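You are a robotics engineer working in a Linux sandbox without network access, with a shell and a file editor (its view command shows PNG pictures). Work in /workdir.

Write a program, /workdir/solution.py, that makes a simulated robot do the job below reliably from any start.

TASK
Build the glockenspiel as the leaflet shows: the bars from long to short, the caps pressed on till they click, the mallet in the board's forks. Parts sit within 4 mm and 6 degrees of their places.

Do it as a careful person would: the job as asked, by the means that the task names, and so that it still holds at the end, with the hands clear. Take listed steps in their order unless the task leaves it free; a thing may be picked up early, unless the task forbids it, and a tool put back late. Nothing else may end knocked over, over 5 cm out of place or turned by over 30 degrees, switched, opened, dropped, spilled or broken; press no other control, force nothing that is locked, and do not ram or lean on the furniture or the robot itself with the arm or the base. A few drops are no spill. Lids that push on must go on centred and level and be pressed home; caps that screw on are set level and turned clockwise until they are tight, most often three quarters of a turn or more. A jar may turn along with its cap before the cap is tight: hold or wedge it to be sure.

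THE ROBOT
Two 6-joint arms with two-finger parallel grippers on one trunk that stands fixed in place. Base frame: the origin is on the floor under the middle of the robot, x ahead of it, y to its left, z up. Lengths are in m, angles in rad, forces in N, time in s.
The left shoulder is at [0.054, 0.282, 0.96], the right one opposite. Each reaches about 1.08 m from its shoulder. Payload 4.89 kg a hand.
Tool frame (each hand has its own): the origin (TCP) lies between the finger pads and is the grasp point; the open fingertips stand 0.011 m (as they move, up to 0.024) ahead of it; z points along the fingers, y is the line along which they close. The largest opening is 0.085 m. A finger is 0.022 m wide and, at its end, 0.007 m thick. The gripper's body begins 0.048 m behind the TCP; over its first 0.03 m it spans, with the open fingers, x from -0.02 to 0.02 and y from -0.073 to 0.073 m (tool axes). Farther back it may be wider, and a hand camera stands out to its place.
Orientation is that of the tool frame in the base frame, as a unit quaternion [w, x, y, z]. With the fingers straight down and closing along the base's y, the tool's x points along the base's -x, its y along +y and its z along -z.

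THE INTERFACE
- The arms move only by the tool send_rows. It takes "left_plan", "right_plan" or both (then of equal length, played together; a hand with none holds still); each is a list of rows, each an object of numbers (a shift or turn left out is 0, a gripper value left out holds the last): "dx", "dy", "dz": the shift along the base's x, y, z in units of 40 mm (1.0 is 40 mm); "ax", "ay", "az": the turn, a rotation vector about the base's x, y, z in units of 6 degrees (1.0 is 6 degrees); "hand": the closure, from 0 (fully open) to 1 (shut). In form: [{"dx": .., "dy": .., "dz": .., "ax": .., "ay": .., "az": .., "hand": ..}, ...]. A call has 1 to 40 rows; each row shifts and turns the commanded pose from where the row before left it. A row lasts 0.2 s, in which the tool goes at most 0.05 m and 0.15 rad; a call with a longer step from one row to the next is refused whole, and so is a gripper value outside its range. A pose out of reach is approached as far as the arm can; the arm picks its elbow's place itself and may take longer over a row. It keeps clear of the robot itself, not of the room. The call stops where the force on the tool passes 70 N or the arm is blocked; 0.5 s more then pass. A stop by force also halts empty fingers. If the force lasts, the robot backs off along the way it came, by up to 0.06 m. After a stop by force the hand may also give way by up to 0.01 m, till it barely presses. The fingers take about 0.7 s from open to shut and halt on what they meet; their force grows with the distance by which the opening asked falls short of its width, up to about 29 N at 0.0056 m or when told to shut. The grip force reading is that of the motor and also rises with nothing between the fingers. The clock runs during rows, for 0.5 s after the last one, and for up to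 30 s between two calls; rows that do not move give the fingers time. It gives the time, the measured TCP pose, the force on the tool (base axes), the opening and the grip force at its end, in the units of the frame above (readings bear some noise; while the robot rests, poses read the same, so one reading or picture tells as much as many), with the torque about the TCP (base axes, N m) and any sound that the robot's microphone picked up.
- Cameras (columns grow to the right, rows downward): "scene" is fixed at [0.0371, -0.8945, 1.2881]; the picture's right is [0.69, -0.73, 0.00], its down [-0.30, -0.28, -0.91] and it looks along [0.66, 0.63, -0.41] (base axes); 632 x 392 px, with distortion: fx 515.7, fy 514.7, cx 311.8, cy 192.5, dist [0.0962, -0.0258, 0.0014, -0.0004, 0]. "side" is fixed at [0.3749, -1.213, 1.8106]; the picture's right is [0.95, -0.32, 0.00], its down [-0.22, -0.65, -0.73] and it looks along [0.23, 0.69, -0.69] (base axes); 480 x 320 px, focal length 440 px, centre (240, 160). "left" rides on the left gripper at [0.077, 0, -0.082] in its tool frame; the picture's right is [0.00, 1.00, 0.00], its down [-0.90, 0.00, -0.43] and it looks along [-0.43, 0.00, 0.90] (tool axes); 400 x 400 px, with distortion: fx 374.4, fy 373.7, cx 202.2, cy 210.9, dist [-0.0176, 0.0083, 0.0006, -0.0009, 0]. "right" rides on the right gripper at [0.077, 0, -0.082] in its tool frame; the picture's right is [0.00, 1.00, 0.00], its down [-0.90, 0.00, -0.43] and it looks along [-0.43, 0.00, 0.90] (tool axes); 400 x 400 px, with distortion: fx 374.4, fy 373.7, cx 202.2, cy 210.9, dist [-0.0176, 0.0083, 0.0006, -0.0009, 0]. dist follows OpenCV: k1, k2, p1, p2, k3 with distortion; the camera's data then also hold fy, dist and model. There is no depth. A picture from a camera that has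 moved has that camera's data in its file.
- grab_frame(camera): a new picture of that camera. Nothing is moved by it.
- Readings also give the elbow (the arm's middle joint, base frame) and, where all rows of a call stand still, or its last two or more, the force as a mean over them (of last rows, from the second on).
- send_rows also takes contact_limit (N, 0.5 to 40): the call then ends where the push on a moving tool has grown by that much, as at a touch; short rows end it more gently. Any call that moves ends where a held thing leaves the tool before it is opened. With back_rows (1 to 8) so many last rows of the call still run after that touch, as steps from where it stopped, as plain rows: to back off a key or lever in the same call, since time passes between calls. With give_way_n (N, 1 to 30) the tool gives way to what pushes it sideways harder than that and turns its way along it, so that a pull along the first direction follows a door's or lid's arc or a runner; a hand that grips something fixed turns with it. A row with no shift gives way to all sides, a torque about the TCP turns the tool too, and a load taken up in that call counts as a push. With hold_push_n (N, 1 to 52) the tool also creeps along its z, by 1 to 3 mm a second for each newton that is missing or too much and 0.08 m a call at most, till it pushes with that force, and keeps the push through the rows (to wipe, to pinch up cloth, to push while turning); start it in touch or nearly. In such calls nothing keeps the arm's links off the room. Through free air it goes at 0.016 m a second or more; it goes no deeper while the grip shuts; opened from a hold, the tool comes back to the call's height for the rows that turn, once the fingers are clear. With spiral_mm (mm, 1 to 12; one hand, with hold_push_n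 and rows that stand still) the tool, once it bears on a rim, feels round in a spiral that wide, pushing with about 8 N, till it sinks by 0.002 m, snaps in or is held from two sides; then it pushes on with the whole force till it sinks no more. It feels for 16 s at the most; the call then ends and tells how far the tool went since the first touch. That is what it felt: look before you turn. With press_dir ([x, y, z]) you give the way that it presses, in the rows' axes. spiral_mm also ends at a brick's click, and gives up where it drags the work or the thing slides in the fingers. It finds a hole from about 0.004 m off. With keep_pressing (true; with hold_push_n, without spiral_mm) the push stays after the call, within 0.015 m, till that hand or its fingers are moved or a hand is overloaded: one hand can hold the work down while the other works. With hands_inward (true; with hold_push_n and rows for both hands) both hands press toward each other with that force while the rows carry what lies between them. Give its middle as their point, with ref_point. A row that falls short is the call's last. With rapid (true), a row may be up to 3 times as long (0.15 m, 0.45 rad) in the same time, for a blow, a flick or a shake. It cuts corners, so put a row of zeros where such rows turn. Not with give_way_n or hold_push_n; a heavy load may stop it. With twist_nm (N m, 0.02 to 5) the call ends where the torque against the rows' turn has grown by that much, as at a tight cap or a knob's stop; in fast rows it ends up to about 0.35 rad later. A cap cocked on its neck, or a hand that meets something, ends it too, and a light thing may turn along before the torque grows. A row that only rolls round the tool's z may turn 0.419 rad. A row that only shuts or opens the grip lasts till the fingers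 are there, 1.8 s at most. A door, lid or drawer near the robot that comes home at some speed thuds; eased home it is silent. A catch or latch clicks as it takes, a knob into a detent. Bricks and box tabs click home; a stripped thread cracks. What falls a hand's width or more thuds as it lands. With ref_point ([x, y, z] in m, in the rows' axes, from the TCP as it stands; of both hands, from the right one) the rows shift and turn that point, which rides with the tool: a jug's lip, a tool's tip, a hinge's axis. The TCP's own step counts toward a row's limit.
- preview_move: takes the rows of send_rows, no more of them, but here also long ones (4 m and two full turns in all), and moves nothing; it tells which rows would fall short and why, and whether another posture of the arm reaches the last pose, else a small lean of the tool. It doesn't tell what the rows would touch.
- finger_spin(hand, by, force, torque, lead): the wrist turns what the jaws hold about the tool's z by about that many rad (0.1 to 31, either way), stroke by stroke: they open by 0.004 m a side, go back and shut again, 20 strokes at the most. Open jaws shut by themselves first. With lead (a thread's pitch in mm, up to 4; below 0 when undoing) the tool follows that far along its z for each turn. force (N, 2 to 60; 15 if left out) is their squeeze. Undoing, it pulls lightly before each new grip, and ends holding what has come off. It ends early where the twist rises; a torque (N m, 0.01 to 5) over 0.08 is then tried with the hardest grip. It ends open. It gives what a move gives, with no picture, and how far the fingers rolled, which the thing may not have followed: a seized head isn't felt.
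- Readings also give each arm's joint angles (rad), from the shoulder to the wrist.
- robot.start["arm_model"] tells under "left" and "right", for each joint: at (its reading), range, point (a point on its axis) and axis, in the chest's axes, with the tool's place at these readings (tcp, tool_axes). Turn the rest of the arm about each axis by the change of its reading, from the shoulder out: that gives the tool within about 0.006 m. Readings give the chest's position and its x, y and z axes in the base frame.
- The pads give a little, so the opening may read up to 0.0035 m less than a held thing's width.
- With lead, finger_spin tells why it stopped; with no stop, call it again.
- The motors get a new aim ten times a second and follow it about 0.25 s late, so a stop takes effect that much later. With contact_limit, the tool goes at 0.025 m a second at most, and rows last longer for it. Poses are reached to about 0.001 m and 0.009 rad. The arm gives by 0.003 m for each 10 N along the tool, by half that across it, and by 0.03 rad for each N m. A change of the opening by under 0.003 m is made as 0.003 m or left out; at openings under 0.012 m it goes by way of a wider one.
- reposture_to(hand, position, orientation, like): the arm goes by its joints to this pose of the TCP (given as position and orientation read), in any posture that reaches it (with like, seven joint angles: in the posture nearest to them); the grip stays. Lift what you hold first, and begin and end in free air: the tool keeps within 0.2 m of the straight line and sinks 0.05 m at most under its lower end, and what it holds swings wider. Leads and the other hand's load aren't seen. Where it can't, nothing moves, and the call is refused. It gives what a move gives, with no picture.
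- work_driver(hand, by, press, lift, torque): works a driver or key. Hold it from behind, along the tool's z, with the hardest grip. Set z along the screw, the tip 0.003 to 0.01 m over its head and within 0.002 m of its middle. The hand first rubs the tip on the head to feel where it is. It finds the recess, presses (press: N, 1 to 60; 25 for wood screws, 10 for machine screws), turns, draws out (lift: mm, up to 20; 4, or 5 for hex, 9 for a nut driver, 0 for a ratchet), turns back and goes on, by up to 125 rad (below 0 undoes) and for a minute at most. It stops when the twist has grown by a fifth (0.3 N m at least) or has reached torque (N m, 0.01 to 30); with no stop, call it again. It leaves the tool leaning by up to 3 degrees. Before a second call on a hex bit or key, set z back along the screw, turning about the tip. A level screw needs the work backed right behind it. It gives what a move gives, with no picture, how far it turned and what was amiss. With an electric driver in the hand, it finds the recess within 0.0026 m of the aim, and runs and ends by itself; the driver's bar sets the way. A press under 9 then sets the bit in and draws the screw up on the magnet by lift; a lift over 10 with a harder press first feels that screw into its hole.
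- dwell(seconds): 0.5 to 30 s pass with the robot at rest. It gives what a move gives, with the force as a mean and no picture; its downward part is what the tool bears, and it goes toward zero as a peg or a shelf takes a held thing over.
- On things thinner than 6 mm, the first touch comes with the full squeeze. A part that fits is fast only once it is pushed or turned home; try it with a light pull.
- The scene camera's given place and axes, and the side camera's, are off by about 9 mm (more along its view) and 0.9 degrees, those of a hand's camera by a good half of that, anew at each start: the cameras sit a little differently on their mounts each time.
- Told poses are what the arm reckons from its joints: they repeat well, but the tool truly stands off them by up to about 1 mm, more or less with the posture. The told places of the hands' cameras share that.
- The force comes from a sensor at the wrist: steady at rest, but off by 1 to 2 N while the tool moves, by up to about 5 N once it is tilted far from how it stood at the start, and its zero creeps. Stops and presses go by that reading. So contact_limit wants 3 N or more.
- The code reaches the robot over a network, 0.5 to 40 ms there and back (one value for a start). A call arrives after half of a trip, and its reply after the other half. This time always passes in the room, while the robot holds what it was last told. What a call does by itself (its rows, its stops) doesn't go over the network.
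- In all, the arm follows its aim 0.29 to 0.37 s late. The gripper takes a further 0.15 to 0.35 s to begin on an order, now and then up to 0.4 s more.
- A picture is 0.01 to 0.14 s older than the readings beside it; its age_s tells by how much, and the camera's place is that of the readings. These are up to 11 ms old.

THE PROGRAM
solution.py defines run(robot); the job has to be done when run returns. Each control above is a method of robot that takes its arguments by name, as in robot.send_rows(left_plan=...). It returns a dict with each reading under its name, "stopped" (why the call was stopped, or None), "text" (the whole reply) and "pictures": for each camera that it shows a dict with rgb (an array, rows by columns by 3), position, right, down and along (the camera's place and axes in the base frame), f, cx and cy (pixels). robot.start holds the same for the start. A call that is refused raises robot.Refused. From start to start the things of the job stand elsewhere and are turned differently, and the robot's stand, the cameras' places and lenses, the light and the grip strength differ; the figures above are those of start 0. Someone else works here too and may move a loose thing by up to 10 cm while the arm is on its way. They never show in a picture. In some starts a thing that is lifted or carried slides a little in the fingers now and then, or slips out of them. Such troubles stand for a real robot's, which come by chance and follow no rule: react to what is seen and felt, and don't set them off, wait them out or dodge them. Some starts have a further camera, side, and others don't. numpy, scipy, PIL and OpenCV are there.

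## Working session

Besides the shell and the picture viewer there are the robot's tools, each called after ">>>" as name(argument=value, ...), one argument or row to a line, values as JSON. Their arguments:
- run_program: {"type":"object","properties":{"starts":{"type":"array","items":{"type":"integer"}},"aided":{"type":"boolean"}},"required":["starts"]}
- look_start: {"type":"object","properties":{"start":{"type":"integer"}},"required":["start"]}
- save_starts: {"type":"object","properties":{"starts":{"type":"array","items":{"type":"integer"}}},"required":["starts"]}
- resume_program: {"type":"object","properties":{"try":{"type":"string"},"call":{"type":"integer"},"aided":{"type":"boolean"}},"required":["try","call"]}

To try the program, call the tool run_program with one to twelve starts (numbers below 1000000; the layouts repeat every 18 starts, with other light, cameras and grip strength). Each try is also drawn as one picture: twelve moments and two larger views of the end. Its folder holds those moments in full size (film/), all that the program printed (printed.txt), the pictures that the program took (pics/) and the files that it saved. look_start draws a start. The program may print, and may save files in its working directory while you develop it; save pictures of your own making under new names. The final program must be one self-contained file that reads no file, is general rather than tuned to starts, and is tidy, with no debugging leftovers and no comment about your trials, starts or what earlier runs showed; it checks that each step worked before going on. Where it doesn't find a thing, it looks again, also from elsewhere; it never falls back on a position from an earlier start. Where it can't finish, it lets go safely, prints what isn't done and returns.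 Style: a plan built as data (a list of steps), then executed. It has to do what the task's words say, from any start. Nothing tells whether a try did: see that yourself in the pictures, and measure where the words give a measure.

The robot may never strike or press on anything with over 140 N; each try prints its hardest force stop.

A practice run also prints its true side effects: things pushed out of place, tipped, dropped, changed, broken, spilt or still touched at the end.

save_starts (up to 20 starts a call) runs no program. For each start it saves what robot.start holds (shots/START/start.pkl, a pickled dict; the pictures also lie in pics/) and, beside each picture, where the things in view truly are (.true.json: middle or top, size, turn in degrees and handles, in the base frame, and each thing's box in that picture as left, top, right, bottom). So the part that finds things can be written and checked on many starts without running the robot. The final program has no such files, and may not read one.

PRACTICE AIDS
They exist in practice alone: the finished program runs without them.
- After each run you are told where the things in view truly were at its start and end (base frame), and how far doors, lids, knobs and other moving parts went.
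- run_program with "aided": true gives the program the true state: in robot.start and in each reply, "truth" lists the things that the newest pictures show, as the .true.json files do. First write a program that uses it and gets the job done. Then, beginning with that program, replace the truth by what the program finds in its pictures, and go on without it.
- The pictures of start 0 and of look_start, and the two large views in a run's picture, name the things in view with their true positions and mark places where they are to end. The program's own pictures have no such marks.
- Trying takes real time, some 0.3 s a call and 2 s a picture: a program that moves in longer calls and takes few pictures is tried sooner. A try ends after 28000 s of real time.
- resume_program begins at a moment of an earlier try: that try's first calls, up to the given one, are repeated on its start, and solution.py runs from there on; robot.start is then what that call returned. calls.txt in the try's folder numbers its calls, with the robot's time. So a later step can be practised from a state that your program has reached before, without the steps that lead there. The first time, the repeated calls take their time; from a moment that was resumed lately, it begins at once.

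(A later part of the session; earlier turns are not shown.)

```bash
cd /workdir; cat src/e_arms.py src/f_grasps.py
```

```text
# ---------------------------------------------------------------- the arms

ROW_SHIFT, ROW_TURN, CALL_ROWS = 40 * MM, 6 * DEG, 40
FLANGE, WRIST_SIDE, WRIST_AHEAD = 0.242, 0.134, 0.1
LEAST_STRETCH, MOST_STRETCH, MOST_ROLL = 0.18, 0.808, 160 * DEG
USUAL_TABLE = 0.72  # only where the search begins: each arm measures the table's height for itself


class Trouble(Exception):
    """Something went wrong that another try may mend."""


def between(start, end, share):
    """The pose this share of the way from one pose to another."""
    matrix = pose(turn=share * turn_of(end @ inverse(start))) @ start
    matrix[:3, 3] = start[:3, 3] + share * (end - start)[:3, 3]
    return matrix


def rows_between(start, end, pace):
    """Rows that lead straight from one pose to another; at pace 1 they are as long as is still smooth."""
    shift, turn = (end - start)[:3, 3] / ROW_SHIFT, turn_of(end @ inverse(start)) / ROW_TURN
    count = int(max(np.linalg.norm(shift), np.linalg.norm(turn) / 1.25) / pace) + 1
    return [dict(zip(("dx", "dy", "dz", "ax", "ay", "az"), (np.r_[shift, turn] / count).tolist()))] * count


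class Arm:
    """One arm with its gripper and camera."""

    def __init__(self, robot, side):
        self.robot, self.side, self.reading = robot, side, robot.start
        self.sign = 1 if side == "left" else -1
        self.base = np.add(robot.start["chest position"], robot.start["arm_model"][side]["point"][0])
        self.camera, self.table = Camera(), USUAL_TABLE
        self.snapped = self.bumped = False
        self.mount = inverse(self.tool) @ told_pose(robot.start["pictures"][side])

    def read(self, name):
        return self.reading[f"{self.side}_{name}"]

    @property
    def tool(self):
        return pose(self.read("position"), Rotation.from_quat(np.roll(self.read("orientation"), -1)).as_rotvec())

    @property
    def opening(self):
        return self.read("width")

    def posture(self, tool):
        """How far the arm is stretched, and its wrist rolled, with the tool at this pose."""
        wrist = tool[:3, 3] - FLANGE * tool[:3, 2] - self.base
        swing = np.arctan2(wrist[1], wrist[0]) + self.sign * np.arcsin(min(1, WRIST_SIDE / np.hypot(*wrist[:2])))
        link = unit(np.cross(tool[:3, 2], heading(swing + np.pi / 2)))
        forearm_end = wrist - WRIST_AHEAD * link
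        return np.hypot(forearm_end @ heading(swing), forearm_end[2]), np.arctan2(link @ tool[:3, 1], -link @ tool[:3, 0])

    def reaches(self, tool):
        stretch, roll = self.posture(tool)
        return LEAST_STRETCH < stretch < MOST_STRETCH and abs(roll) < MOST_ROLL

    def bearing(self, place):
        return np.arctan2(*(place - self.base)[1::-1])

    def send(self, rows, **options):
        """Play the rows; tells why they were stopped, if they were."""
        for first in range(0, len(rows), CALL_ROWS):
            plan = {f"{self.side}_plan": rows[first:first + CALL_ROWS]}
            self.reading = self.robot.send_rows(**plan, **options)
            self.snapped |= any(sound in str(self.reading.get("heard")) for sound in ("snap", "click"))
            if self.reading["stopped"]:
                self.bumped |= "passed its limit" in self.reading["stopped"]
                return self.reading["stopped"]
        return None

    def move(self, *poses, pace=1.0, opening=None, **options):
        """Go straight from pose to pose, setting the opening on the way if one is given; after a bump, by feel."""
        if self.bumped:
            options.setdefault("contact_limit", 15.0)
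        rows = [row for leg in zip((self.tool, *poses), poses) for row in rows_between(*leg, pace)]
        if opening is not None:
            rows[0] = {**rows[0], "hand": 1 - opening / FULL_OPENING}
        return self.send(rows, **options)

    def grip(self, opening):
        self.send([{"hand": 1 - opening / FULL_OPENING}])

    def look(self):
        picture = self.robot.grab_frame(camera=self.side)["pictures"][self.side]
        return View(picture, self.camera).behind([(self.tool, box) for box in finger_boxes(self.opening)])

    def settle(self, target, points):
        """Go to the target, and anew from above till these points of the tool's frame are right over their places."""
        self.move(target, pace=0.4)
        for _ in range(5):
            if apart(apply(self.tool, points), apply(target, points)).max() < 0.45 * MM:
                return
            aim = between(self.tool, target, 0.7)
            self.move(raised(aim, 8 * MM) @ pose(turn=np.array([0.7, 0.7, 1.2]) * DEG), aim, pace=0.12)

    def parking(self, swing):
        """A pose close to the arm's base and high up, in this direction or farther out."""
        swing = self.sign * max(self.sign * swing, 5 * DEG)
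        return shifted(stance(swing), self.base + 0.38 * heading(swing) + 0.17 * UP)

    def viewpoint(self, target, distance, yaw, lean, cant=0.0):
        """The tool pose at which the camera has the target in the clear middle of its picture."""
        tool = stance(yaw, lean, cant)
        return shifted(tool, target - apply(tool @ self.mount, (0, -0.08 * distance, distance)))


# ---------------------------------------------------------------- choosing a grasp

LEANS = np.arange(-15, 46, 5) * DEG
CANTS = np.array([0, -6, 6, -12, 12, -17, 17, -22, 22]) * DEG
SPARES = mm(16, 9)
RELEASE_SPARE = 7 * MM
# A bar is let go this far over its seat, since the fingers are as thick as the gap to the next bar.
DROPS = {"rail": 0.0, "bar": 7.5 * MM, "cap": 0.0, "mallet": 0.5 * MM}


@dataclass
class Grasp:
    """`held` is the part's pose in the tool frame; the turns say which of its like sides is taken and seated."""
    part: Part
    arm: Arm
    held: np.ndarray
    opening: float
    pick_turn: float
    seat_turn: float
    nudge: float = 0.0

    @property
    def load(self):
        return self.part.room(self.held)

    @property
    def pose(self):
        """The held part's pose in the base frame."""
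        return self.arm.tool @ self.held


def grip_pose(hold, lean, cant, offset, facing, floor):
    """The tool's pose in a part's frame, with the covered piece of the pads centred on it and the tips over the floor."""
    tool = stance(facing, lean, cant)
    pad = apply(tool, [(x, 0, tip_reach(hold.width) - back) for x in np.linspace(-PAD_HALF, PAD_HALF, 12)
                       for back in np.linspace(0, PAD_LENGTH, 39)])
    lowest = min(apply(tool, corners(box))[:, 2].min() for box in finger_boxes(hold.width + SPARES[-1]))
    height = max(hold.low - hold.width / 4 * abs(np.sin(cant)) - pad[:, 2].min(), floor + 1.2 * MM - lowest)
    covered = pad[pad[:, 2] + height < max(hold.high, pad[:, 2].min() + height + MM)].mean(0)
    return shifted(tool, (offset - covered[0], -covered[1], height))


def over(tool, height, load=()):
    """The tool pose, raised as far as needed to have the hand and its load at this height or above."""
    lowest = min(apply(frame, corners(box))[:, 2].min() for frame, box in carried(tool, hand_room(0) + list(load)))
    return raised(tool, max(0, height - lowest))


def crowding(tool, opening, room):
    """A cost for how near the hand comes to things; infinite if it would touch one."""
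    gap = gaps(carried(tool, hand_room(opening)), room).min(0)
    return np.inf if gap.min() < 0.3 * MM else 12 * np.sum(ramp(-gap, -6 * MM, 0) ** 2)


def strain(arm, tool):
    """A cost for how awkward a pose is for the arm; infinite if it is out of reach."""
    above = raised(tool, 30 * MM)
    if not arm.reaches(above):
        return np.inf
    stretch, roll = arm.posture(above)
    near_limit = max(ramp(stretch, 0.77, MOST_STRETCH), ramp(-stretch, -0.23, -LEAST_STRETCH))
    return 60 * near_limit ** 2 + 10 * stretch + 4 * roll ** 2


def best_turn(arm, frame, turns, grip, openings, room):
    """Cost, turn and opening with which the arm gets best at a part that lies at this pose."""
    tools = [turned(frame, turn) @ grip for turn in turns]
    options = [(strain(arm, tool) + 5 * rank, turn, opening, tool)
               for turn, tool in zip(turns, tools) for rank, opening in enumerate(openings)]
    best = np.inf, None, None
    for cost, turn, opening, tool in sorted(options, key=lambda option: option[0]):
        if cost < best[0]:
            best = min(best, (cost + crowding(tool, opening, room), turn, opening), key=lambda option: option[0])
    return best


def ways_to_hold(part):
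    """Lean, cant, offset and facing of each way to hold the part, after its cost; the plainest way first."""
    hold = part.hold
    cants = CANTS if part.kind in ("bar", "mallet") else CANTS[:1]
    facings = {np.pi: 0, 0.0: 20} if part.kind == "mallet" else {0.0: 0}  # the camera is best on the ball's side
    ways = []
    for lean, cant, offset, facing in product(LEANS, cants, hold.offsets, facings):
        liked_lean, offset_cost = (15, 0.7) if part.kind == "bar" else (5, 0.2)
        slant = abs(lean / DEG - liked_lean)
        cost = 0.5 * slant + 0.03 * slant ** 2 + 3 * abs(cant) / DEG + offset_cost * abs(offset - hold.offsets[0]) / MM
        ways.append((cost + facings[facing], (lean, cant, offset, facing)))
    return sorted(ways)


def plan_grasp(part, goal, arms, room):
    """The easiest grasp by which one arm can take the part and bring it to the goal; None if there is none."""
    hold = part.hold
    best_cost, best = np.inf, None
    for (cost, way), arm in product(ways_to_hold(part), arms):
        if cost >= best_cost:
            break
        grip = grip_pose(hold, *way, floor=arm.table - part.pose[2, 3])
        if min(gaps([(grip, box) for box in BODY_BOXES], part.room(np.eye(4))).flat) < 2 * MM:
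            continue
        seat_cost, seat_turn, _ = best_turn(arm, raised(goal, DROPS[part.kind]), hold.turns, grip,
                                            [hold.width + RELEASE_SPARE], room)
        if cost + seat_cost < best_cost:
            pick_cost, pick_turn, opening = best_turn(arm, part.pose, hold.turns, grip, hold.width + SPARES, room)
            if cost + seat_cost + pick_cost < best_cost:
                best_cost = cost + seat_cost + pick_cost
                best = Grasp(part, arm, inverse(grip), opening, pick_turn, seat_turn)
    return best


# A fallen cap is taken at one lean and set down at another; the difference tips it. Each pair has its cost.
TIPPINGS = [(-55, 35, 0), (35, -55, 5), (-45, 35, 10), (-40, 35, 20), (30, -45, 25),
            (0, 0, 200), (15, 15, 200), (30, 15, 200), (30, 30, 200)]


def plan_tipping(cap, spots, arms, room):
    """A grasp for a fallen cap, and the tool pose that sets it down on a spot about a quarter turn nearer to upright.

    Where no hand can do that, the cap is only moved, and comes to lie with its top toward the arm.
    """
    middle, top = apply(cap.pose, CAP_MIDDLE), cap.pose[:3, 2]
    circle = np.arange(12) * 30 * DEG
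    best_cost, best = np.inf, None
    for (first, second, cost), arm in product(TIPPINGS, arms):
        lean, opening = first * DEG, cap.hold.width + SPARES[0]
        aside = lean / (55 * DEG) * 5 * MM
        depth = (5.3 * MM - (PAD_HALF - abs(aside)) * abs(np.sin(lean))) / np.cos(lean)
        point = (aside, 0, tip_reach(cap.hold.width) - depth)
        yaws = circle if top[2] < -0.7 else np.arctan2(top[1], top[0]) + np.array(HALF_TURNS)
        for yaw in yaws:
            pick = shifted(stance(yaw, lean), middle - apply(stance(yaw, lean), point))
            held = inverse(pick) @ cap.pose
            rise = (stance(0, second * DEG) @ held)[2, 2] - top[2]
            pick_cost = cost + strain(arm, pick) + (np.inf if rise < -0.3 else 0)
            if pick_cost >= best_cost or (pick_cost := pick_cost + crowding(pick, opening, room)) >= best_cost:
                continue
            for spot, turn in product(spots, circle):
                drop = shifted(stance(turn, second * DEG), spot + CAP_MIDDLE - apply(stance(turn, second * DEG), point))
                drop = over(drop, arm.table + 1.5 * MM)
                total = pick_cost + strain(arm, drop) + 40 * (1 + (drop @ held)[:3, 2] @ heading(arm.bearing(spot)))
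                if total < best_cost and (total := total + crowding(drop, opening, room)) < best_cost:
                    best_cost, best = total, (Grasp(cap, arm, held, opening, 0.0, 0.0), drop)
    if best is None:
        raise Trouble("no hand gets at a fallen cap")
    return best


def plan_press(top, arms, room):
    """An arm, and the pose in which its shut fingertips bear on this point."""
    for lean, arm in product(LEANS[LEANS >= 0], arms):
        tool = stance(arm.bearing(top), lean)
        tool = shifted(tool, top - apply(tool, (0.8 * PAD_HALF * (lean > 0), 0, tip_reach(0))))
        if strain(arm, tool) < 25 and crowding(raised(tool, 3 * MM), 0, room) < np.inf:
            return arm, tool
    raise Trouble("no hand gets at it")
```

```bash
cd /workdir; cat src/g_bench.py
```

```text
# ---------------------------------------------------------------- the bench: what lies where

CRUISE = 62 * MM
ELBOW_ROOM = 0.65  # how far to either side of the board the room is taken to be free
# Looks: the place (ahead of the board, toward the arm's side, up), the camera's distance, its yaw and lean in degrees.
BOARD_LOOKS = [((0, 0, 0), 0.45, 0, 0), ((0, 0.03, 0), 0.33, -50, 10), ((-0.05, 0, 0), 0.3, 0, 30),
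               ((0, 0, 0), 0.33, 70, 10), ((-0.14, 0, 0), 0.33, 25, -15)]
STOCK_LOOKS = [((-0.14, 0.03, 0), 0.38, 25, -15), ((0.03, 0.03, 0), 0.42, 0, 0), ((0.1, 0.22, 0), 0.42, 0, 0),
               ((0.12, 0.42, 0), 0.42, 10, 0), ((-0.08, 0.42, 0), 0.42, 10, -5), ((-0.08, 0.22, 0), 0.42, 30, -5)]
CAP_LOOKS = [((0, 0, 0.01), 0.22, yaw, 15) for yaw in (-70, 0, 70)]
SEAT_LOOKS = [((0, 0, 0.03), 0.28, -40, 10), ((0, 0, 0.03), 0.28, 0, 30), ((0, 0, 0.03), 0.28, 50, 10)]
LEAFLET_LOOKS = [((0.27, 0, 0.1), 0.6, 5, 30), ((0.27, 0, 0.1), 0.6, 22, 30)]

FOUND_SLACK = slack((4, 4, 4), (2, 2, 3))
LEVEL_SLACK = slack((4, 4, 4), (0.1, 0.1, 0.1))
RESTING_SLACK = slack((4, 4, 0.3), (0.1, 0.1, 3))
SIDE_SLACK = slack((0.5, 4, 4), (20, 0.1, 0.1))
BOARD_SLACK = slack((3, 3, 0.4), (0.1, 0.1, 1))
PLAY_SLACKS = {"rail": slack((0.4, 0.4, 0.05), (0.02, 0.02, 0.15)), "bar": slack((0.8, 0.8, 0.1), (0.1, 0.1, 0.8)),
               "cap": slack((0.6, 0.6, 0.3), (0.1, 0.1, 0.1)), "mallet": slack((2, 0.7, 0.7), (0.1, 0.3, 0.5))}
DOUBT_SLACK = slack((2, 2, 2), (2, 2, 2))
WIDE, NARROW = (14, 9, 5, 3, 2), (5, 3, 2)


class Bench:
    """The arms, and what is known of the things on the table."""

    def __init__(self, robot):
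        self.robot = robot
        self.arms = [Arm(robot, side) for side in ("left", "right")]
        self.board, self.mallet = make_board(), make_mallet()
        self.rails = [make_rail("red", 1), make_rail("green", -1)]
        self.bars = [make_bar(index) for index in range(8)]
        self.caps = [make_cap(index) for index in range(8)]
        self.parts = [*self.rails, *self.bars, *self.caps, self.mallet]
        self.leaflet, self.vacant, self.mirages = [], [], []
        self.busy = None

    @property
    def table(self):
        return (self.busy or self.arms[0]).table

    @property
    def built(self):
        return [self.board] + [part for part in self.parts if part.fitted]

    def facing(self, place):
        """The frame on the table under this place whose x points away from the robot."""
        return level((*place[:2], self.table), np.arctan2(place[1], place[0]))

    def room(self, without=None):
        """The room that everything known takes, but for one part."""
        room = [(raised(np.eye(4), self.table), np.array([(-2, 2), (-2, 2), (-0.1, 0)]))] + self.leaflet
        if self.board.pose is not None:
            frame = self.facing(self.board.pose[:3, 3])
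            room += [(frame, np.array([(-2, 2), (side * ELBOW_ROOM, side * 2), (0, 2)])) for side in (-1, 1)]
        for part in [self.board] + self.parts:
            if part.pose is not None and part is not without:
                room += part.room()
            if part.rack_pose is not None:
                room += [(part.rack_pose, box) for box in part.rack]
        return room

    # ------------------------------------------------------------ getting about

    def park(self, arm):
        known = self.board.pose is not None
        swing = arm.bearing(self.board.pose[:3, 3]) + arm.sign * 35 * DEG if known else arm.bearing(arm.tool[:3, 3])
        self.travel(arm, arm.parking(swing), opening=FULL_OPENING)
        self.busy = None

    def park_all(self):
        for arm in self.ready_arms():
            self.park(arm)

    def aloft(self, tool, load=()):
        return over(tool, self.table + CRUISE, load)

    def travel(self, arm, target, load=(), opening=None):
        """Go up, across and down to the target, by a way that is in reach and clear of the leaflet."""
        if self.busy not in (None, arm):
            self.park(self.busy)
        self.busy = arm
        start, end = self.aloft(arm.tool, load), self.aloft(target, load)
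        shape = hand_room(arm.opening) + list(load)

        def fault(middle):
            way = [between(*leg, share) for leg in ((start, middle), (middle, end)) for share in np.arange(1, 6) / 6]
            near = [gaps(carried(tool, shape), self.leaflet).min() < 10 * MM for tool in way if self.leaflet]
            return sum(not arm.reaches(tool) for tool in way) + 10 * sum(near)

        half = between(start, end, 0.5)
        inward = -heading(arm.bearing(half[:3, 3]))
        middles = [pose(half[:3, 3] + pull * inward, turn_of(level((0, 0, 0), turn) @ half))
                   for turn in HALF_TURNS for pull in (0, 0.05, 0.1, 0.15, 0.2)]
        middle = middles[0] if fault(middles[0]) == 0 else min(middles, key=fault)
        stopped = start[2, 3] > arm.tool[2, 3] + 3 * MM and arm.move(start, pace=0.5)
        stopped = stopped or arm.move(middle, end, target, pace=0.6 if load else 1.0, opening=opening)
        if stopped and "left the tool" in stopped:
            raise Trouble("it slipped out of the fingers")
        if stopped or np.linalg.norm((arm.tool - target)[:3, 3]) > 10 * MM:
            raise Trouble(f"the {arm.side} arm didn't get through ({stopped or 'it fell short'})")

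    def look_at(self, arm, target, distance, yaw=0.0, lean=0.0):
        """A view of the target, as near to the wished direction as the arm gets; None if it can't be had."""
        for more in np.arange(0, 46 * DEG - lean, 5 * DEG):
            tool = arm.viewpoint(target, distance, arm.bearing(target) + yaw * (1 - more / (70 * DEG)), lean + more)
            if arm.reaches(tool) and crowding(tool, FULL_OPENING, self.room()) == 0:
                self.travel(arm, tool, opening=FULL_OPENING)
                return arm.look()
        return None

    def tour(self, arm, looks, centre):
        """Views for a list of looks round `centre`."""
        views = [self.look_at(arm, apply(self.facing(centre), np.multiply(place, (1, arm.sign, 1))), distance,
                              arm.sign * yaw * DEG, lean * DEG) for place, distance, yaw, lean in looks]
        return [view for view in views if view]

    def nearer_arm(self, place):
        return min(self.arms, key=lambda arm: apart(arm.base, place) - 0.1 * (arm is self.busy))

    def ready_arms(self):
        """The arms, the one that is out over the table first."""
        return sorted(self.arms, key=lambda arm: arm is not self.busy)

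    def arms_by_nearness(self):
        return sorted(self.arms, key=lambda arm: apart(arm.base, self.board.pose[:3, 3]))

    # ------------------------------------------------------------ surveys

    def board_guesses(self):
        """Places where the board may be, the likeliest first: from the scene camera, then between the hands."""
        picture = self.robot.grab_frame(camera="scene")["pictures"]["scene"]
        view = View(picture, Camera(gains=grey_balance([picture])))
        middle = np.mean([self.robot.start[f"{arm.side}_position"] for arm in self.arms], axis=0)
        fits = [measure(self.board.outline, guess, slack((20, 20, 5), (1, 1, 5)), [view], (6, 4, 3, 2))
                for guess in spot(self.board.patch, [view], np.r_[middle[:2], self.table], 0.7, most=5, least=0.1)]
        seen = [fit.pose[:3, 3] for fit in sorted(fits, key=lambda fit: -fit.support) if fit.good(0.5, 50)]
        ahead = np.arctan2(middle[1], middle[0])
        return seen + [0.8 * heading(ahead + turn * DEG) + self.table * UP for turn in (0, -10, 10, -20, 20)]

    def find_board(self):
        self.park_all()
        for place in self.board_guesses():
            for view in self.tour(self.nearer_arm(place), BOARD_LOOKS[:1], place):
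                view.camera.gains = grey_balance([view.picture])
                for guess in spot(self.board.patch, [view], np.r_[place[:2], self.table], 0.4):
                    fit = measure(self.board.outline, guess, slack((10, 10, 20), (1, 1, 3)), [view], WIDE)
                    if fit.good(0.72, 280):
                        self.board.pose = level(fit.pose[:3, 3], yaw_of(fit.pose))
                        self.park_all()
                        return
        raise Trouble("the board is nowhere to be seen")

    def calibrate(self, arm):
        """Learn the camera's mounting and the table's height from views of the bare board."""
        views = self.tour(arm, BOARD_LOOKS, self.board.pose[:3, 3])
        if len(views) < 3:
            return
        arm.camera.gains = grey_balance([view.picture for view in views])
        guess = (spot(self.board.patch, views, self.board.pose[:3, 3], 0.35, most=1) or [self.board.pose])[0]
        fit = Fit(self.board.outline, guess, slack((10, 10, 20), (0.05, 0.05, 3)), views)
        solve([fit], (20, 14, 10, 6, 4, 2, 2), arm.camera)
        if not fit.good(0.8, 600):
            arm.camera.offset = np.eye(4)
            raise Trouble(f"the {arm.side} camera's views of the board don't agree")
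        self.board.pose, arm.table = forks_ahead(fit.pose, views), fit.pose[2, 3]

    def find_leaflet(self):
        for arm in self.arms_by_nearness():
            pair = self.tour(arm, LEAFLET_LOOKS, self.board.pose[:3, 3])
            self.leaflet = leaflet_room(standing_points(*pair), arm.table) if len(pair) == 2 else []
            if self.leaflet:
                return

    def take_stock(self):
        """Look over the whole table, and find the instrument and all loose parts anew."""
        loose = [part for part in self.parts if not part.fitted]
        views = [view for arm in self.arms_by_nearness() for view in self.tour(arm, STOCK_LOOKS, self.board.pose[:3, 3])]
        self.follow_board(views)
        centre = self.board.pose[:3, 3]
        for part in loose:
            part.pose = None
        for part in loose:
            if part.kind != "cap":
                self.find(part, views, centre, 0.72)
        caps = [part for part in loose if part.kind == "cap"]
        for cap, fit in zip(caps, self.candidates(self.caps[0], views, centre, 0.72, most=20)):
            cap.pose = fit.pose

    # ------------------------------------------------------------ loose parts

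    def measure_loose(self, part, guess, views, reaches=WIDE, swing=8 * DEG, fallen=False):
        """Fit a loose part as lying the way it is guessed to, or in another way if that fits much better."""
        others = self.room(without=part)[1:]

        def fit_from(start, spread):
            return measure([Piece(part.outline, carried(inverse(start), others))], start, spread, views, reaches)

        rest = min(self.table + np.array(part.rests), key=lambda height: abs(height - guess[2, 3]))
        if abs(rest - guess[2, 3]) < 3.5 * MM and tilt_of(guess) < 2 * DEG:
            guess = level((*guess[:2, 3], rest), yaw_of(guess))
        fit = fit_from(guess, RESTING_SLACK)
        if part.kind != "cap" and not fit.good(0.9):
            free = fit_from(fit.pose, LEVEL_SLACK if part.kind == "mallet" else FOUND_SLACK)
            fit = free if free.support > fit.support + 0.1 else fit
        elif part.kind == "cap" and fallen and 0.45 < fit.support < 0.95:
            lying = max((fit_from(tipped(turned(fit.pose, yaw * DEG), np.pi / 2), SIDE_SLACK) for yaw in range(0, 180, 30)),
                        key=lambda fit: fit.support)
            fit = lying if lying.support > fit.support + 0.05 else fit
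        if part.kind == "mallet" and fit.good(0.6):
            aim_stick(fit, swing)
        return fit

    def candidates(self, part, views, centre, reach, most):
        """Good fits of the part round `centre` where no other part is known to be, the best first."""
        others = [other for other in [self.board] + self.parts if other is not part and other.pose is not None]
        taken = [box for other in others for box in other.room()]
        fits = []
        for rest in part.rests:
            for guess in spot(part.patch, views, np.r_[centre[:2], self.table + rest], reach, most):
                near = showing(views, guess[:3, 3])
                if part.kind == "cap":
                    borne = rest == 0 or gaps(part.room(raised(guess, -3 * MM)), taken).min() < 0
                    if near and borne and all(apart(guess[:3, 3], place) > 15 * MM for place in self.mirages):
                        fits.append(self.measure_loose(part, guess, near, NARROW, fallen=True))
                elif near and part.kind == "mallet":
                    fits.append(self.measure_loose(part, guess @ pose(-BALL), near, swing=np.pi))
                elif near:
                    fits.append(self.measure_loose(part, guess, near))
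        for fit in sorted(fits, key=lambda fit: -fit.support * min(1, fit.count / 40) - 0.1 * (fit.slack is RESTING_SLACK)):
            if fit.good(0.8 if part.kind == "cap" else 0.72) and gaps(part.room(fit.pose), taken).min() > -4 * MM:
                taken += part.room(fit.pose)
                yield fit

    def find(self, part, views, centre, reach):
        fit = next(self.candidates(part, views, centre, reach, most=8 if part.kind == "cap" else 3), None)
        part.pose = fit.pose if fit else None
        if fit and abs(fit.pose[2, 3] - self.table - part.rests[0]) < 3 * MM:
            part.rack_pose = fit.pose
        return fit is not None

    def confirm(self, part, view):
        """Measure a loose part in a close view; tells whether it lies where it was thought to."""
        was = part.pose
        fit = self.measure_loose(part, was, [view])
        if fit.good(0.65):
            part.pose = fit.pose
            return True
        if not self.find(part, [view], was[:3, 3], 0.2):
            self.search(part, was[:3, 3])
        return False

    def examine(self, cap):
        """See from close by whether a cap is really there, and how it lies."""
        place = apply(cap.pose, CAP_MIDDLE)
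        views = self.tour(self.nearer_arm(place), CAP_LOOKS, place)
        if self.find(cap, views, place, 0.06):
            cap.pose = hole_end(cap.pose, views)
        else:
            self.mirages.append(place)

    def search(self, part, near=None):
        """Look for a part from ever new places, first round `near`, then all over the table."""
        frame = self.facing(self.board.pose[:3, 3])
        places = [apply(frame, (ahead, aside, 0)) for ahead in (-0.14, 0.1) for aside in (-0.4, -0.2, 0, 0.2, 0.4)]
        if near is not None:
            places = [np.r_[near[:2], self.table]] + sorted(places, key=lambda place: apart(place, near))
        for (yaw, lean), place in product(((0, -10), (50, 0)), places):
            arm = self.nearer_arm(place)
            view = self.look_at(arm, place, 0.38, arm.sign * yaw * DEG, lean * DEG)
            if view and self.find(part, [view], place, 0.35):
                return
        raise Trouble(f"the {part.name} is nowhere to be seen")

    # ------------------------------------------------------------ the instrument

    def track(self, views, guess=None, doubted=()):
        """Measure the board and all that is on it, each part within its play unless it is doubted.

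        Gives each part's fit, or None if the views don't show the instrument there.
        """
        def outline(part):
            others = [box for other in self.built if other is not part for box in other.room()]
            return [Piece(part.outline, carried(inverse(part.pose), others))]

        guess = self.board.pose if guess is None else guess
        board = Fit(outline(self.board), level((*guess[:2, 3], self.table), yaw_of(guess)), BOARD_SLACK, views)
        fits = {self.board: board}
        for part in self.built[1:]:
            fits[part] = Fit(outline(part), part.seat, DOUBT_SLACK if part in doubted else PLAY_SLACKS[part.kind], views, board)
        solve(list(fits.values()), WIDE)
        if self.mallet in doubted:
            aim_stick(fits[self.mallet], 8 * DEG, 6 * DEG if len(views) > 1 else 0)
        sure = [fit for part, fit in fits.items() if part not in doubted]
        if sum(fit.found for fit in sure) < max(20, 0.6 * sum(fit.visible for fit in sure)):
            return None
        for part, fit in fits.items():
            part.pose = fit.pose
        return fits

    def follow_board(self, views):
        """Measure the instrument, also where it has been moved since it was last seen."""
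        was = self.board.pose
        views = showing(views, was[:3, 3], most=4)
        if self.track(views):
            return
        for guess in spot(self.board.patch, views, was[:3, 3], 0.4, least=0.1):
            if self.track(views, guess if guess[:2, 0] @ was[:2, 0] > 0 else turned(guess, np.pi)):
                return
        raise Trouble("the board isn't to be seen")

    def goal(self, part):
        """Where the part belongs now: bars and caps go by the pins, the rest by the board."""
        seat = self.board.pose @ part.seat
        if part.kind in ("bar", "cap") and all(rail.fitted for rail in self.rails):
            index = (self.bars if part.kind == "bar" else self.caps).index(part)
            back, front = (apply(rail.pose, mm(PIN_XS[index], 0, FELT_TOP)) for rail in self.rails)
            if part.kind == "cap":
                return level(back + BAR_TOP * MM * UP, yaw_of(seat))
            return level((back + front) / 2, np.arctan2(*(back - front)[1::-1]))
        return seat
```

```bash
cd /workdir; cat src/h_build.py
```

```text
# ---------------------------------------------------------------- building

POISE = 22 * MM
TOUCH = 5.0
FEEL_PUSH, CAP_PUSH = 12.0, 52.0
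DOWN = [0, 0, -1]
NUDGES = mm(0, 0, 1.5, -1.5)  # along the held part, where the camera tells its place least well
HELD_SLACKS = {"rail": slack((2, 0.7, 0.7), (0.5, 1.5, 0.5)), "bar": slack((3, 0.7, 1.5), (1.5, 3, 0.7)),
               "cap": slack((3, 0.7, 0.4), (1, 2, 0.01)), "mallet": slack((3, 0.4, 2), (0.01, 3, 0.3))}


def sits_right(part, fit):
    most = slack((3, 2.5, 4), (90, 2.6, 1.6)) if part.kind == "mallet" else slack((3, 3, 3), (4, 3, 4))
    return bool(fit.good(0.5, 10) and np.all(np.abs(fit.off) < most))


class Builder:
    """Takes the parts and fits them, one at a time."""

    def __init__(self, bench):
        self.bench = bench
        self.grasp = None
        self.taken_from = None

    # ------------------------------------------------------------ taking a part

    def choose(self, part):
        """A grasp for the part; of the caps, which are all alike, the nearest one that can be taken."""
        bench = self.bench
        if part.kind == "cap":
            if part.pose is None or tilt_of(part.pose) > 10 * DEG:
                self.stand_up(part)
            loose = [cap for cap in bench.caps if not cap.fitted and cap.pose is not None]
            others = sorted(loose, key=lambda cap: apart(cap.pose[:3, 3], bench.goal(part)[:3, 3]))
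            for place in [cap.pose for cap in others]:
                other = next(cap for cap in loose if cap.pose is place)
                part.pose, other.pose = other.pose, part.pose
                grasp = plan_grasp(part, bench.goal(part), bench.arms, bench.room(without=part))
                if grasp:
                    return grasp
        if part.pose is None:
            bench.search(part)
        grasp = plan_grasp(part, bench.goal(part), bench.arms, bench.room(without=part))
        if grasp is None:
            raise Trouble(f"no hand gets at the {part.name}")
        return grasp

    def pick(self, part):
        bench = self.bench
        for _ in range(4):
            grasp = self.choose(part)
            arm, part.pose = grasp.arm, turned(part.pose, grasp.pick_turn)
            bench.travel(arm, bench.aloft(part.pose @ inverse(grasp.held)), opening=grasp.opening)
            if bench.confirm(part, arm.look()):
                break
        else:
            raise Trouble(f"the {part.name} doesn't stay where it was seen")
        self.grab(grasp)
        self.see_held()

    def grab(self, grasp):
        """Go down on the part from above and shut the fingers on it."""
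        arm, part = grasp.arm, grasp.part
        tool = part.pose @ inverse(grasp.held)
        arm.move(raised(tool, 30 * MM))
        if arm.move(tool, contact_limit=TOUCH):
            raise Trouble(f"the fingers met something on their way to the {part.name}")
        arm.grip(0.0)
        grasp.held = inverse(arm.tool) @ part.pose
        self.grasp, self.taken_from, part.pose = grasp, part.pose, None
        if not self.holding():
            self.release()
            raise Trouble(f"the fingers didn't shut on the {part.name}")

    def holding(self):
        return -4.5 * MM < self.grasp.arm.opening - self.grasp.part.hold.width < 3 * MM

    def see_held(self):
        """Measure how the part lies in the hand; gives the view, less what the part hides."""
        grasp, part = self.grasp, self.grasp.part
        if not self.holding():
            raise Trouble(f"the {part.name} isn't in the hand")
        view = grasp.arm.look()
        fit = max((measure(part.outline, grasp.pose, HELD_SLACKS[part.kind], [view], reaches)
                   for reaches in (NARROW, (24, *WIDE))), key=lambda fit: fit.found)
        if fit.good(0.6, 6):
            grasp.held = inverse(grasp.arm.tool) @ fit.pose
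        elif part.kind in ("rail", "bar"):  # a cap may not show on a dark ground, nor a ball behind the fingers
            raise Trouble(f"the {part.name} doesn't lie in the hand as it should")
        return view.behind(part.room(grasp.pose))

    # ------------------------------------------------------------ seating it

    def seat(self, height=0.0):
        """The pose that the held part has when it is this high over its seat."""
        grasp = self.grasp
        return raised(turned(self.bench.goal(grasp.part), grasp.seat_turn) @ pose((grasp.nudge, 0, 0)), height)

    def miss(self, height):
        """How far the held part's corners are from where they would be this high over its seat: aside, and up."""
        ends = corners(self.grasp.part.boxes[0])
        off = apply(self.grasp.pose, ends) - apply(self.seat(height), ends)
        return apart(off, 0).max(), np.abs(off[:, 2]).max()

    def align(self):
        """Bring the held part right over its seat, measuring both in the same pictures."""
        bench, grasp, arm = self.bench, self.grasp, self.grasp.arm
        first = self.seat(50 * MM) @ inverse(grasp.held)
        if grasp.part.kind == "rail":
            end = apply(self.seat(), mm(-PEG_X, 0, 0))
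            first = shifted(first, end - apply(first @ arm.mount, (0, -0.04, 0.24)))
        bench.travel(arm, bench.aloft(first, grasp.load), grasp.load)
        views = []
        for _ in range(4):
            views = views[:1] + [self.see_held()]
            if not bench.track(views):
                raise Trouble("the board isn't where it was")
            aside, up = self.miss(POISE)
            if aside < 0.9 * MM and up < 3 * MM:
                return
            target = self.seat(POISE) @ inverse(grasp.held)
            if aside > 10 * MM:
                bench.travel(arm, raised(target, 25 * MM), grasp.load)
            arm.settle(target, apply(grasp.held, corners(grasp.part.boxes[0])))

    def lower(self):
        """Lower the held part onto its pegs or pins; tells whether it went on."""
        grasp, arm, drop = self.grasp, self.grasp.arm, DROPS[self.grasp.part.kind]
        arm.snapped = False
        arm.move(raised(arm.tool, self.seat(drop)[2, 3] - grasp.pose[2, 3]), contact_limit=TOUCH)
        if grasp.part.kind == "cap":
            if self.miss(0)[1] > 6 * MM:
                arm.send([{}] * 6, hold_push_n=FEEL_PUSH, press_dir=DOWN, spiral_mm=3)
                self.bench.track([self.see_held()])
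            grasp.part.clicked = arm.snapped
            aside, up = self.miss(0)
            return arm.snapped or (self.holding() and aside < 4.5 * MM and up < 6 * MM)
        self.see_held()
        aside, up = self.miss(drop)
        return aside < 2.5 * MM + abs(grasp.nudge) and up < 4 * MM

    def release(self):
        """Open the fingers a little and draw them up."""
        arm = self.grasp.arm
        arm.grip(max(self.grasp.part.hold.width, arm.opening, 8 * MM) + RELEASE_SPARE)
        self.grasp = None
        arm.move(raised(arm.tool, 50 * MM), pace=0.4)

    def inspect(self, part, arm):
        """Tells whether the part is seen on its seat: from where the hand is, or else from round about."""
        bench, goal = self.bench, self.bench.goal(part)
        views = [arm.look()]
        for looks in ([], SEAT_LOOKS):
            part.pose, part.fitted = goal, True
            fits = bench.track(views + bench.tour(arm, looks, goal[:3, 3]), doubted=[part])
            if fits and sits_right(part, fits[part]):
                return True
        part.pose, part.fitted = None, False
        return False

    def fit(self, part):
        self.pick(part)
        arm = self.grasp.arm
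        for self.grasp.nudge in NUDGES:
            self.align()
            if self.lower():
                break
        else:
            raise Trouble(f"the {part.name} won't go on")
        self.release()
        if not self.inspect(part, arm):
            raise Trouble(f"the {part.name} doesn't sit right")
        if part.kind in ("rail", "cap") and abs(self.taken_from[2, 3] - arm.table) < 3 * MM:
            self.bench.vacant.append(self.taken_from[:3, 3])

    def press(self, cap):
        """Press a cap with the shut fingertips till it clicks."""
        if cap.clicked:
            return
        arm, tool = plan_press(raised(cap.pose, CAP_TOP * MM)[:3, 3], self.bench.ready_arms(), self.bench.room(without=cap))
        self.bench.travel(arm, raised(tool, 15 * MM), opening=0.0)
        arm.snapped = False
        arm.move(raised(tool, -3 * MM), contact_limit=TOUCH)
        arm.send([{}] * 8, hold_push_n=CAP_PUSH, press_dir=DOWN)
        cap.clicked = arm.snapped
        arm.move(raised(arm.tool, 30 * MM), pace=0.4)
        if not cap.clicked:
            raise Trouble(f"{cap.name} didn't click")

    def review(self):
        """Look over the whole instrument; the rails, now covered, are judged by the bars on them."""
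        bench, centre = self.bench, self.bench.board.pose[:3, 3]
        shown = [part for part in bench.parts if part.kind != "rail"]
        fits = bench.track(bench.tour(bench.nearer_arm(centre), SEAT_LOOKS, centre), doubted=shown)
        amiss = [part.name for part in shown if not (fits and sits_right(part, fits[part]))]
        if amiss:
            raise Trouble("not seen in place: " + ", ".join(amiss))

    # ------------------------------------------------------------ after a mishap

    def stand_up(self, cap):
        """Find a cap, and tip it over as often as it takes to have it stand on its hole."""
        bench = self.bench
        for _ in range(8):
            if cap.pose is None:
                bench.search(cap)
            bench.examine(cap)
            if cap.pose is not None and tilt_of(cap.pose) < 10 * DEG:
                return
            if cap.pose is not None:
                grasp, drop = plan_tipping(cap, bench.vacant, bench.arms, bench.room(without=cap))
                bench.travel(grasp.arm, bench.aloft(cap.pose @ inverse(grasp.held)), opening=grasp.opening)
                self.grab(grasp)
                self.set_down(drop)
        raise Trouble("a fallen cap couldn't be stood up")

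    def regroup(self, part=None):
        """Find everything anew, and see to the caps that don't stand where and as they stood."""
        bench = self.bench
        caps = [cap for cap in bench.caps if not cap.fitted]
        stood = [cap.pose[:3, 3] for cap in caps if cap is not part and cap.pose is not None]
        bench.take_stock()
        if part in caps:
            for cap in caps:
                if cap.pose is None or tilt_of(cap.pose) > 10 * DEG or all(apart(cap.pose[:3, 3], at) > 6 * MM for at in stood):
                    self.stand_up(cap)

    def set_down(self, tool):
        arm = self.grasp.arm
        self.bench.travel(arm, raised(tool, 25 * MM), self.grasp.load)
        arm.move(tool, contact_limit=TOUCH)
        self.grasp.part.pose = self.grasp.pose
        self.release()

    def put_back(self):
        """Set down what the hand still holds where it was taken from."""
        if self.grasp and self.grasp.arm.opening > 2 * MM:
            self.set_down(raised(self.taken_from @ inverse(self.grasp.held), -2 * MM))
        self.grasp = None


# ---------------------------------------------------------------- the plan

TRIES = 4


@dataclass
class Step:
    """What is to be done, the action that does and checks it, and what goes before another try."""
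    words: str
    action: callable
    subject: tuple = ()
    afresh: callable = None


def make_plan(bench, builder):
    plan = [Step("find the board", bench.find_board)]
    plan += [Step(f"calibrate the {arm.side} camera", bench.calibrate, (arm,)) for arm in bench.arms]
    plan += [Step("find the leaflet", bench.find_leaflet), Step("find the parts", bench.take_stock)]
    for part in bench.parts:
        plan.append(Step(f"fit the {part.name}", builder.fit, (part,), builder.regroup))
        if part.kind == "cap":
            plan.append(Step(f"press {part.name} home", builder.press, (part,), builder.regroup))
    return plan + [Step("check the instrument", builder.review, (), builder.regroup)]


def carry_out(step, builder):
    """Tells whether the step worked, at once or at a later try."""
    for attempt in range(TRIES):
        try:
            builder.put_back()
            if attempt and step.afresh:
                step.afresh(*step.subject)
            step.action(*step.subject)
            return True
        except (Trouble, builder.bench.robot.Refused) as trouble:
            print(f"Trying to {step.words}: {trouble}.")
    return False


def run(robot):
    bench = Bench(robot)
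    builder = Builder(bench)
    plan = make_plan(bench, builder)
    while plan and carry_out(plan[0], builder):
        plan.pop(0)
    if plan:
        print("Not done:", "; ".join(step.words for step in plan))
    carry_out(Step("clear the hands", bench.park_all), builder)
```

```bash
cd /workdir; cat build.py d_log.py edit.py dig.py mkresume.py retrack.py; python3 build.py d_log.py && python3 -c "import solution; print('ok')"
```

```text
import glob,sys
s=''.join(open(f).read() for f in sorted(glob.glob('/workdir/src/*.py')))
for f in sys.argv[1:]: s+='\n\n'+open(f).read()
open('/workdir/solution.py','w').write(s)
# ---- dev recorder
import pickle as _pk, time as _tm, traceback as _tb, sys as _sys
_LOG=open('log.txt','w'); _REC=[]; _N=[0]; _VIEWS=[]
def _l(*a): print(*a,file=_LOG,flush=True)
def _f(T): return '(%.1f %.1f %.1f|y%.1f t%.1f)'%(*(T[:3,3]*1000),np.degrees(yaw_of(T)),np.degrees(tilt_of(T)))
def _d(d): return '(%.2f %.2f %.2f|%.2f %.2f %.2f)'%(*(d[:3]*1000),*np.degrees(d[3:]))
def _who():
    f=_sys._getframe(2)
    while f.f_code.co_name in('send','move','grip'): f=f.f_back
    return f.f_code.co_name
class _Rec:
    def __init__(s,r): s._r=r; s.start=r.start; s.Refused=r.Refused
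    def __getattr__(s,n):
        def call(**k):
            r=getattr(s._r,n)(**k); _N[0]+=1
            for c,p in (r.get('pictures') or {}).items(): p['call']=_N[0]
            q=dict(r); q['pictures']={c:{a:b for a,b in p.items() if a!='rgb'} for c,p in (r.get('pictures') or {}).items()}
            _REC.append((n,k,q))
            if n!='grab_frame' and n!='preview_move':
                h='left' if 'left_plan' in k or k.get('hand')=='left' else 'right'; rows=k.get(h+'_plan',[])
                o={a:b for a,b in k.items() if 'plan' not in a}
                ex={a:b for a,b in r.items() if not a.startswith(("left_","right_","chest")) and "joints allow" not in a and "stopped" not in a and a not in('text','pictures','stopped','time_s','truth')}
                _l('   #%d %s %s n%d'%(_N[0],_who(),h[0],len(rows)),o or '','t%.0f'%r['time_s'],np.round(np.array(r[h+'_position'])*1000,1),'F',r[h+'_contact_force'],'w%.1f'%(r[h+'_width']*1000),(r['stopped'] or '').split('): ')[-1][:30],str(ex or '')[:200],('TEXT '+r['text'][:60]+' .. '+r['text'][-150:]).replace(chr(10),'|') if 'hold_push_n' in k and 'VERB' in globals() else '')
            return r
        return call
def _ser(o): return [(type(x).__name__,{k:(_ser(v) if k=='outline' else v) for k,v in x.__dict__.items()}) for x in o]
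_solve=solve
def solve(fits,*a,**k):
    _solve(fits,*a,**k); fr=_sys._getframe(1)
    while fr.f_code.co_name in('measure','measure_loose','fit_from','<listcomp>','<genexpr>'): fr=fr.f_back
    who=fr.f_code.co_name; p=fr.f_locals.get('part'); f=fits[0]; name=getattr(p,'name','')
    if who!='candidates' or f.support>0.4: _VIEWS.append(dict(who=who,n=_N[0],name=name,outline=_ser(f.outline),guess=f.guess,pose=f.pose,slack=f.slack,sup=f.support,count=f.count,kids=[(_ser(g.outline),g.pose) for g in fits[1:]],views=[(v.picture.get('call'),v.camera.offset,v.camera.gains,np.packbits(v.free>0.5)) for v in f.views]))
    calls=[v.picture.get('call') for v in f.views]
    if who=='track':
        _l('  track',len(fits),calls,_f(f.pose),'d',_d(f.off),'sup %.2f'%(sum(g.found for g in fits)/max(1,sum(g.visible for g in fits))))
        for q,g in fr.f_locals['fits'].items():
            if q in fr.f_locals['doubted']: _l('  seated',q.name,calls,_d(g.off),'sup %.2f n%d'%(g.support,g.count))
    elif who!='candidates' or f.support>0.5: _l('  fit',who,name,calls,_f(f.pose),'d',_d(f.off),'sup %.2f n%d'%(f.support,f.count))
    if len(a)>1: _l('  camera',_d(difference(np.eye(4),a[1].offset)),a[1].gains)
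    return fits
_pg=plan_grasp
def plan_grasp(part,*a,**k):
    t=_tm.process_time(); g=_pg(part,*a,**k)
    if g is None: _l('plan',part.name,'NONE',_f(part.pose))
    else:
        T=inverse(g.held); _l('plan',part.name,_f(part.pose),g.arm.side,'lean %.0f cant %.0f'%(np.degrees(np.arcsin(-T[2,0])),np.degrees(np.arcsin(T[2,1]))),'x %.0f open %.0f turns %.0f %.0f'%(T[0,3]*1000,g.opening*1000,np.degrees(g.pick_turn),np.degrees(g.seat_turn)),'%.1fs'%(_tm.process_time()-t))
    return g
_ti=Trouble.__init__
def _tinit(s,*a): _l('TROUBLE #%d'%_N[0],*a); _ti(s,*a)
Trouble.__init__=_tinit
_STATES={}; _co=carry_out
def carry_out(step,builder):
    b=builder.bench
    _STATES[step.words]=dict(n=_N[0],parts=[(p.pose,p.fitted,p.clicked,p.rack_pose) for p in [b.board]+b.parts],arms=[(a.camera.offset,a.camera.gains,a.table,a.base,a.mount) for a in b.arms],leaflet=b.leaflet,busy=b.arms.index(b.busy) if b.busy else None)
    _l('STEP',step.words,'after #%d'%_N[0]); return _co(step,builder)
_run=run
def run(robot):
    t=_tm.time()
    try: _run(_Rec(robot))
    except BaseException: _l(_tb.format_exc()); print(_tb.format_exc()[-400:])
    finally:
        st=dict(robot.start)
        _pk.dump((st,_REC),open('rec.pkl','wb')); _pk.dump(_VIEWS,open('fits.pkl','wb')); _pk.dump(_STATES,open('states.pkl','wb')); _l('real %.0f cpu %.0f'%(_tm.time()-t,_tm.process_time()))
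def _p(f): return '/workdir/src/'+f+('' if f.endswith('.py') else '.py')
def sub(f,a,b,n=1):
    s=open(_p(f)).read(); assert a in s,(f,a); open(_p(f),'w').write(s.replace(a,b,n))
def cut(f,a,b,new):
    s=open(_p(f)).read(); i=s.index(a); j=s.index(b,i) if b else len(s); open(_p(f),'w').write(s[:i]+new+s[j:])
# digest of runs: python3 dig.py 016 017 ...
import sys,glob,re,numpy as np
for a in sys.argv[1:]:
    d=glob.glob('/workdir/runs/%s*'%a)[0]; L=open(d+'/log.txt').read().split('\n'); step=''; low={}; out=[]; sup={}; seat=[]; spir=0; held={}; snaps=0; fmax=0
    nums=lambda s:np.array([float(x) for x in re.findall(r'-?\d+\.\d+',s)])
    for l in L:
        if l.startswith('STEP'): step=l[5:].split(' after')[0].replace('fit the ','')
        if l.startswith('TROUBLE'): out.append(l[8:])
        if 'Traceback' in l: out.append('CRASH')
        if 'snap' in l: snaps+=1
        if l.startswith('   #') and "'heard'" in l and 'snap' not in l: out.append(step+' '+l.split()[0]+' '+l[l.index("'heard'"):][:40])
        if ' lower ' in l and 'contact_limit' in l: low[step]=low.get(step,0)+1
        if 'spiral' in l: spir+=1
        m=re.match(r'  fit see_held (.*) \[(\d+)\].* d (\(.*\)) sup (\S+) n(\d+)',l)
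        if m and int(m[5])>held.get(m[2],(0,0,0,-1))[3]: held[m[2]]=(m[1],nums(m[3]),float(m[4]),int(m[5]))
        m=re.match(r'  (track|seated|fit confirm) .*sup (\S+)',l)
        if m: sup.setdefault(m[1],[]).append(float(m[2]))
        m=re.match(r'  seated (.*) \[.*\] (\(.*\))',l)
        if m: seat.append(np.abs(nums(m[2])))
    print('==',d.split('/')[-1],L[-2],'snaps',snaps,'spirals',spir,'relower',{k:v for k,v in low.items() if v>1},'minsup',{k[-4:]:min(v) for k,v in sup.items()},'seat',np.max(seat,0).round(1) if seat else '')
    for n,(name,dd,s,c) in held.items():
        if np.abs(dd[:3]).max()>1.8 or np.abs(dd[3:]).max()>2 or s<(0.5 if 'cap' in name else 0.8): out.append('%s held %s %s %.2f'%(n,name,dd.round(1).tolist(),s))
    for o in out[:14]: print('  ',o)
import sys,pickle,glob,os
d=glob.glob('/workdir/runs/%s*'%sys.argv[1])[0]; S=pickle.load(open(d+'/states.pkl','rb'))[sys.argv[2]]; st,rec=pickle.load(open(d+'/rec.pkl','rb'))
st=dict(st); st['pictures']={c:{k:v for k,v in p.items() if k!='rgb'} for c,p in st['pictures'].items()}
last=[r for n,k,r in rec[:S['n']] if n!='grab_frame'][-1]
open('/workdir/d_resume.py','w').write("""
_S,_ST,_LAST=_pk.loads(%r)
_mp=make_plan; _bi=Bench.__init__
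def _binit(b,robot):
    robot.start=_ST; _bi(b,robot)
    for p,v in zip([b.board]+b.parts,_S['parts']): p.pose,p.fitted,p.clicked,p.rack_pose=(*v,None)[:4]
    for a,v in zip(b.arms,_S['arms']): a.camera.offset,a.camera.gains,a.table,a.base,a.mount=v; a.reading=_LAST
    b.leaflet=_S['leaflet']; b.busy=None if _S['busy'] is None else b.arms[_S['busy']]
Bench.__init__=_binit
def make_plan(*a):
    P=_mp(*a); W=[s.words for s in P]; k=W.index(%r); return P[k:k+%d]
"""%(pickle.dumps((S,st,last)),sys.argv[2],int(sys.argv[3]) if len(sys.argv)>3 else 99))
os.system('cd /workdir && python3 build.py d_log.py d_resume.py'); print(os.path.basename(d),'call',S['n'])
from dev import *
class FR:
    def __init__(s,st): s.start=st
def bench_at(R,n):
    """bench in the state of the step in which call n lies"""
    S=pickle.load(open(R.dir+'/states.pkl','rb')); st=max((s for s in S.values() if s['n']<n),key=lambda s:s['n'])
    b=Bench(FR(R.start))
    for p,(po,fi,cl,ra) in zip([b.board]+b.parts,st['parts']): p.pose,p.fitted,p.clicked,p.rack_pose=po,fi,cl,ra
    for a,(off,g,t,base,m) in zip(b.arms,st['arms']): a.camera.offset,a.camera.gains,a.table=off,g,t
    b.leaflet=st['leaflet']; return b
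def prepared(R,d):
    b=bench_at(R,d['n']); f=R.mk(d,False); side=[k for k in R.rec[d['n']-1][2]['pictures']]
    b.busy=b.arms[0 if side==['left'] else 1]
    b.board.pose=d['guess']
    for p,(o,po) in zip(b.parts,d['kids']): p.pose,p.fitted=po,True
    return b,f.views
ok
```

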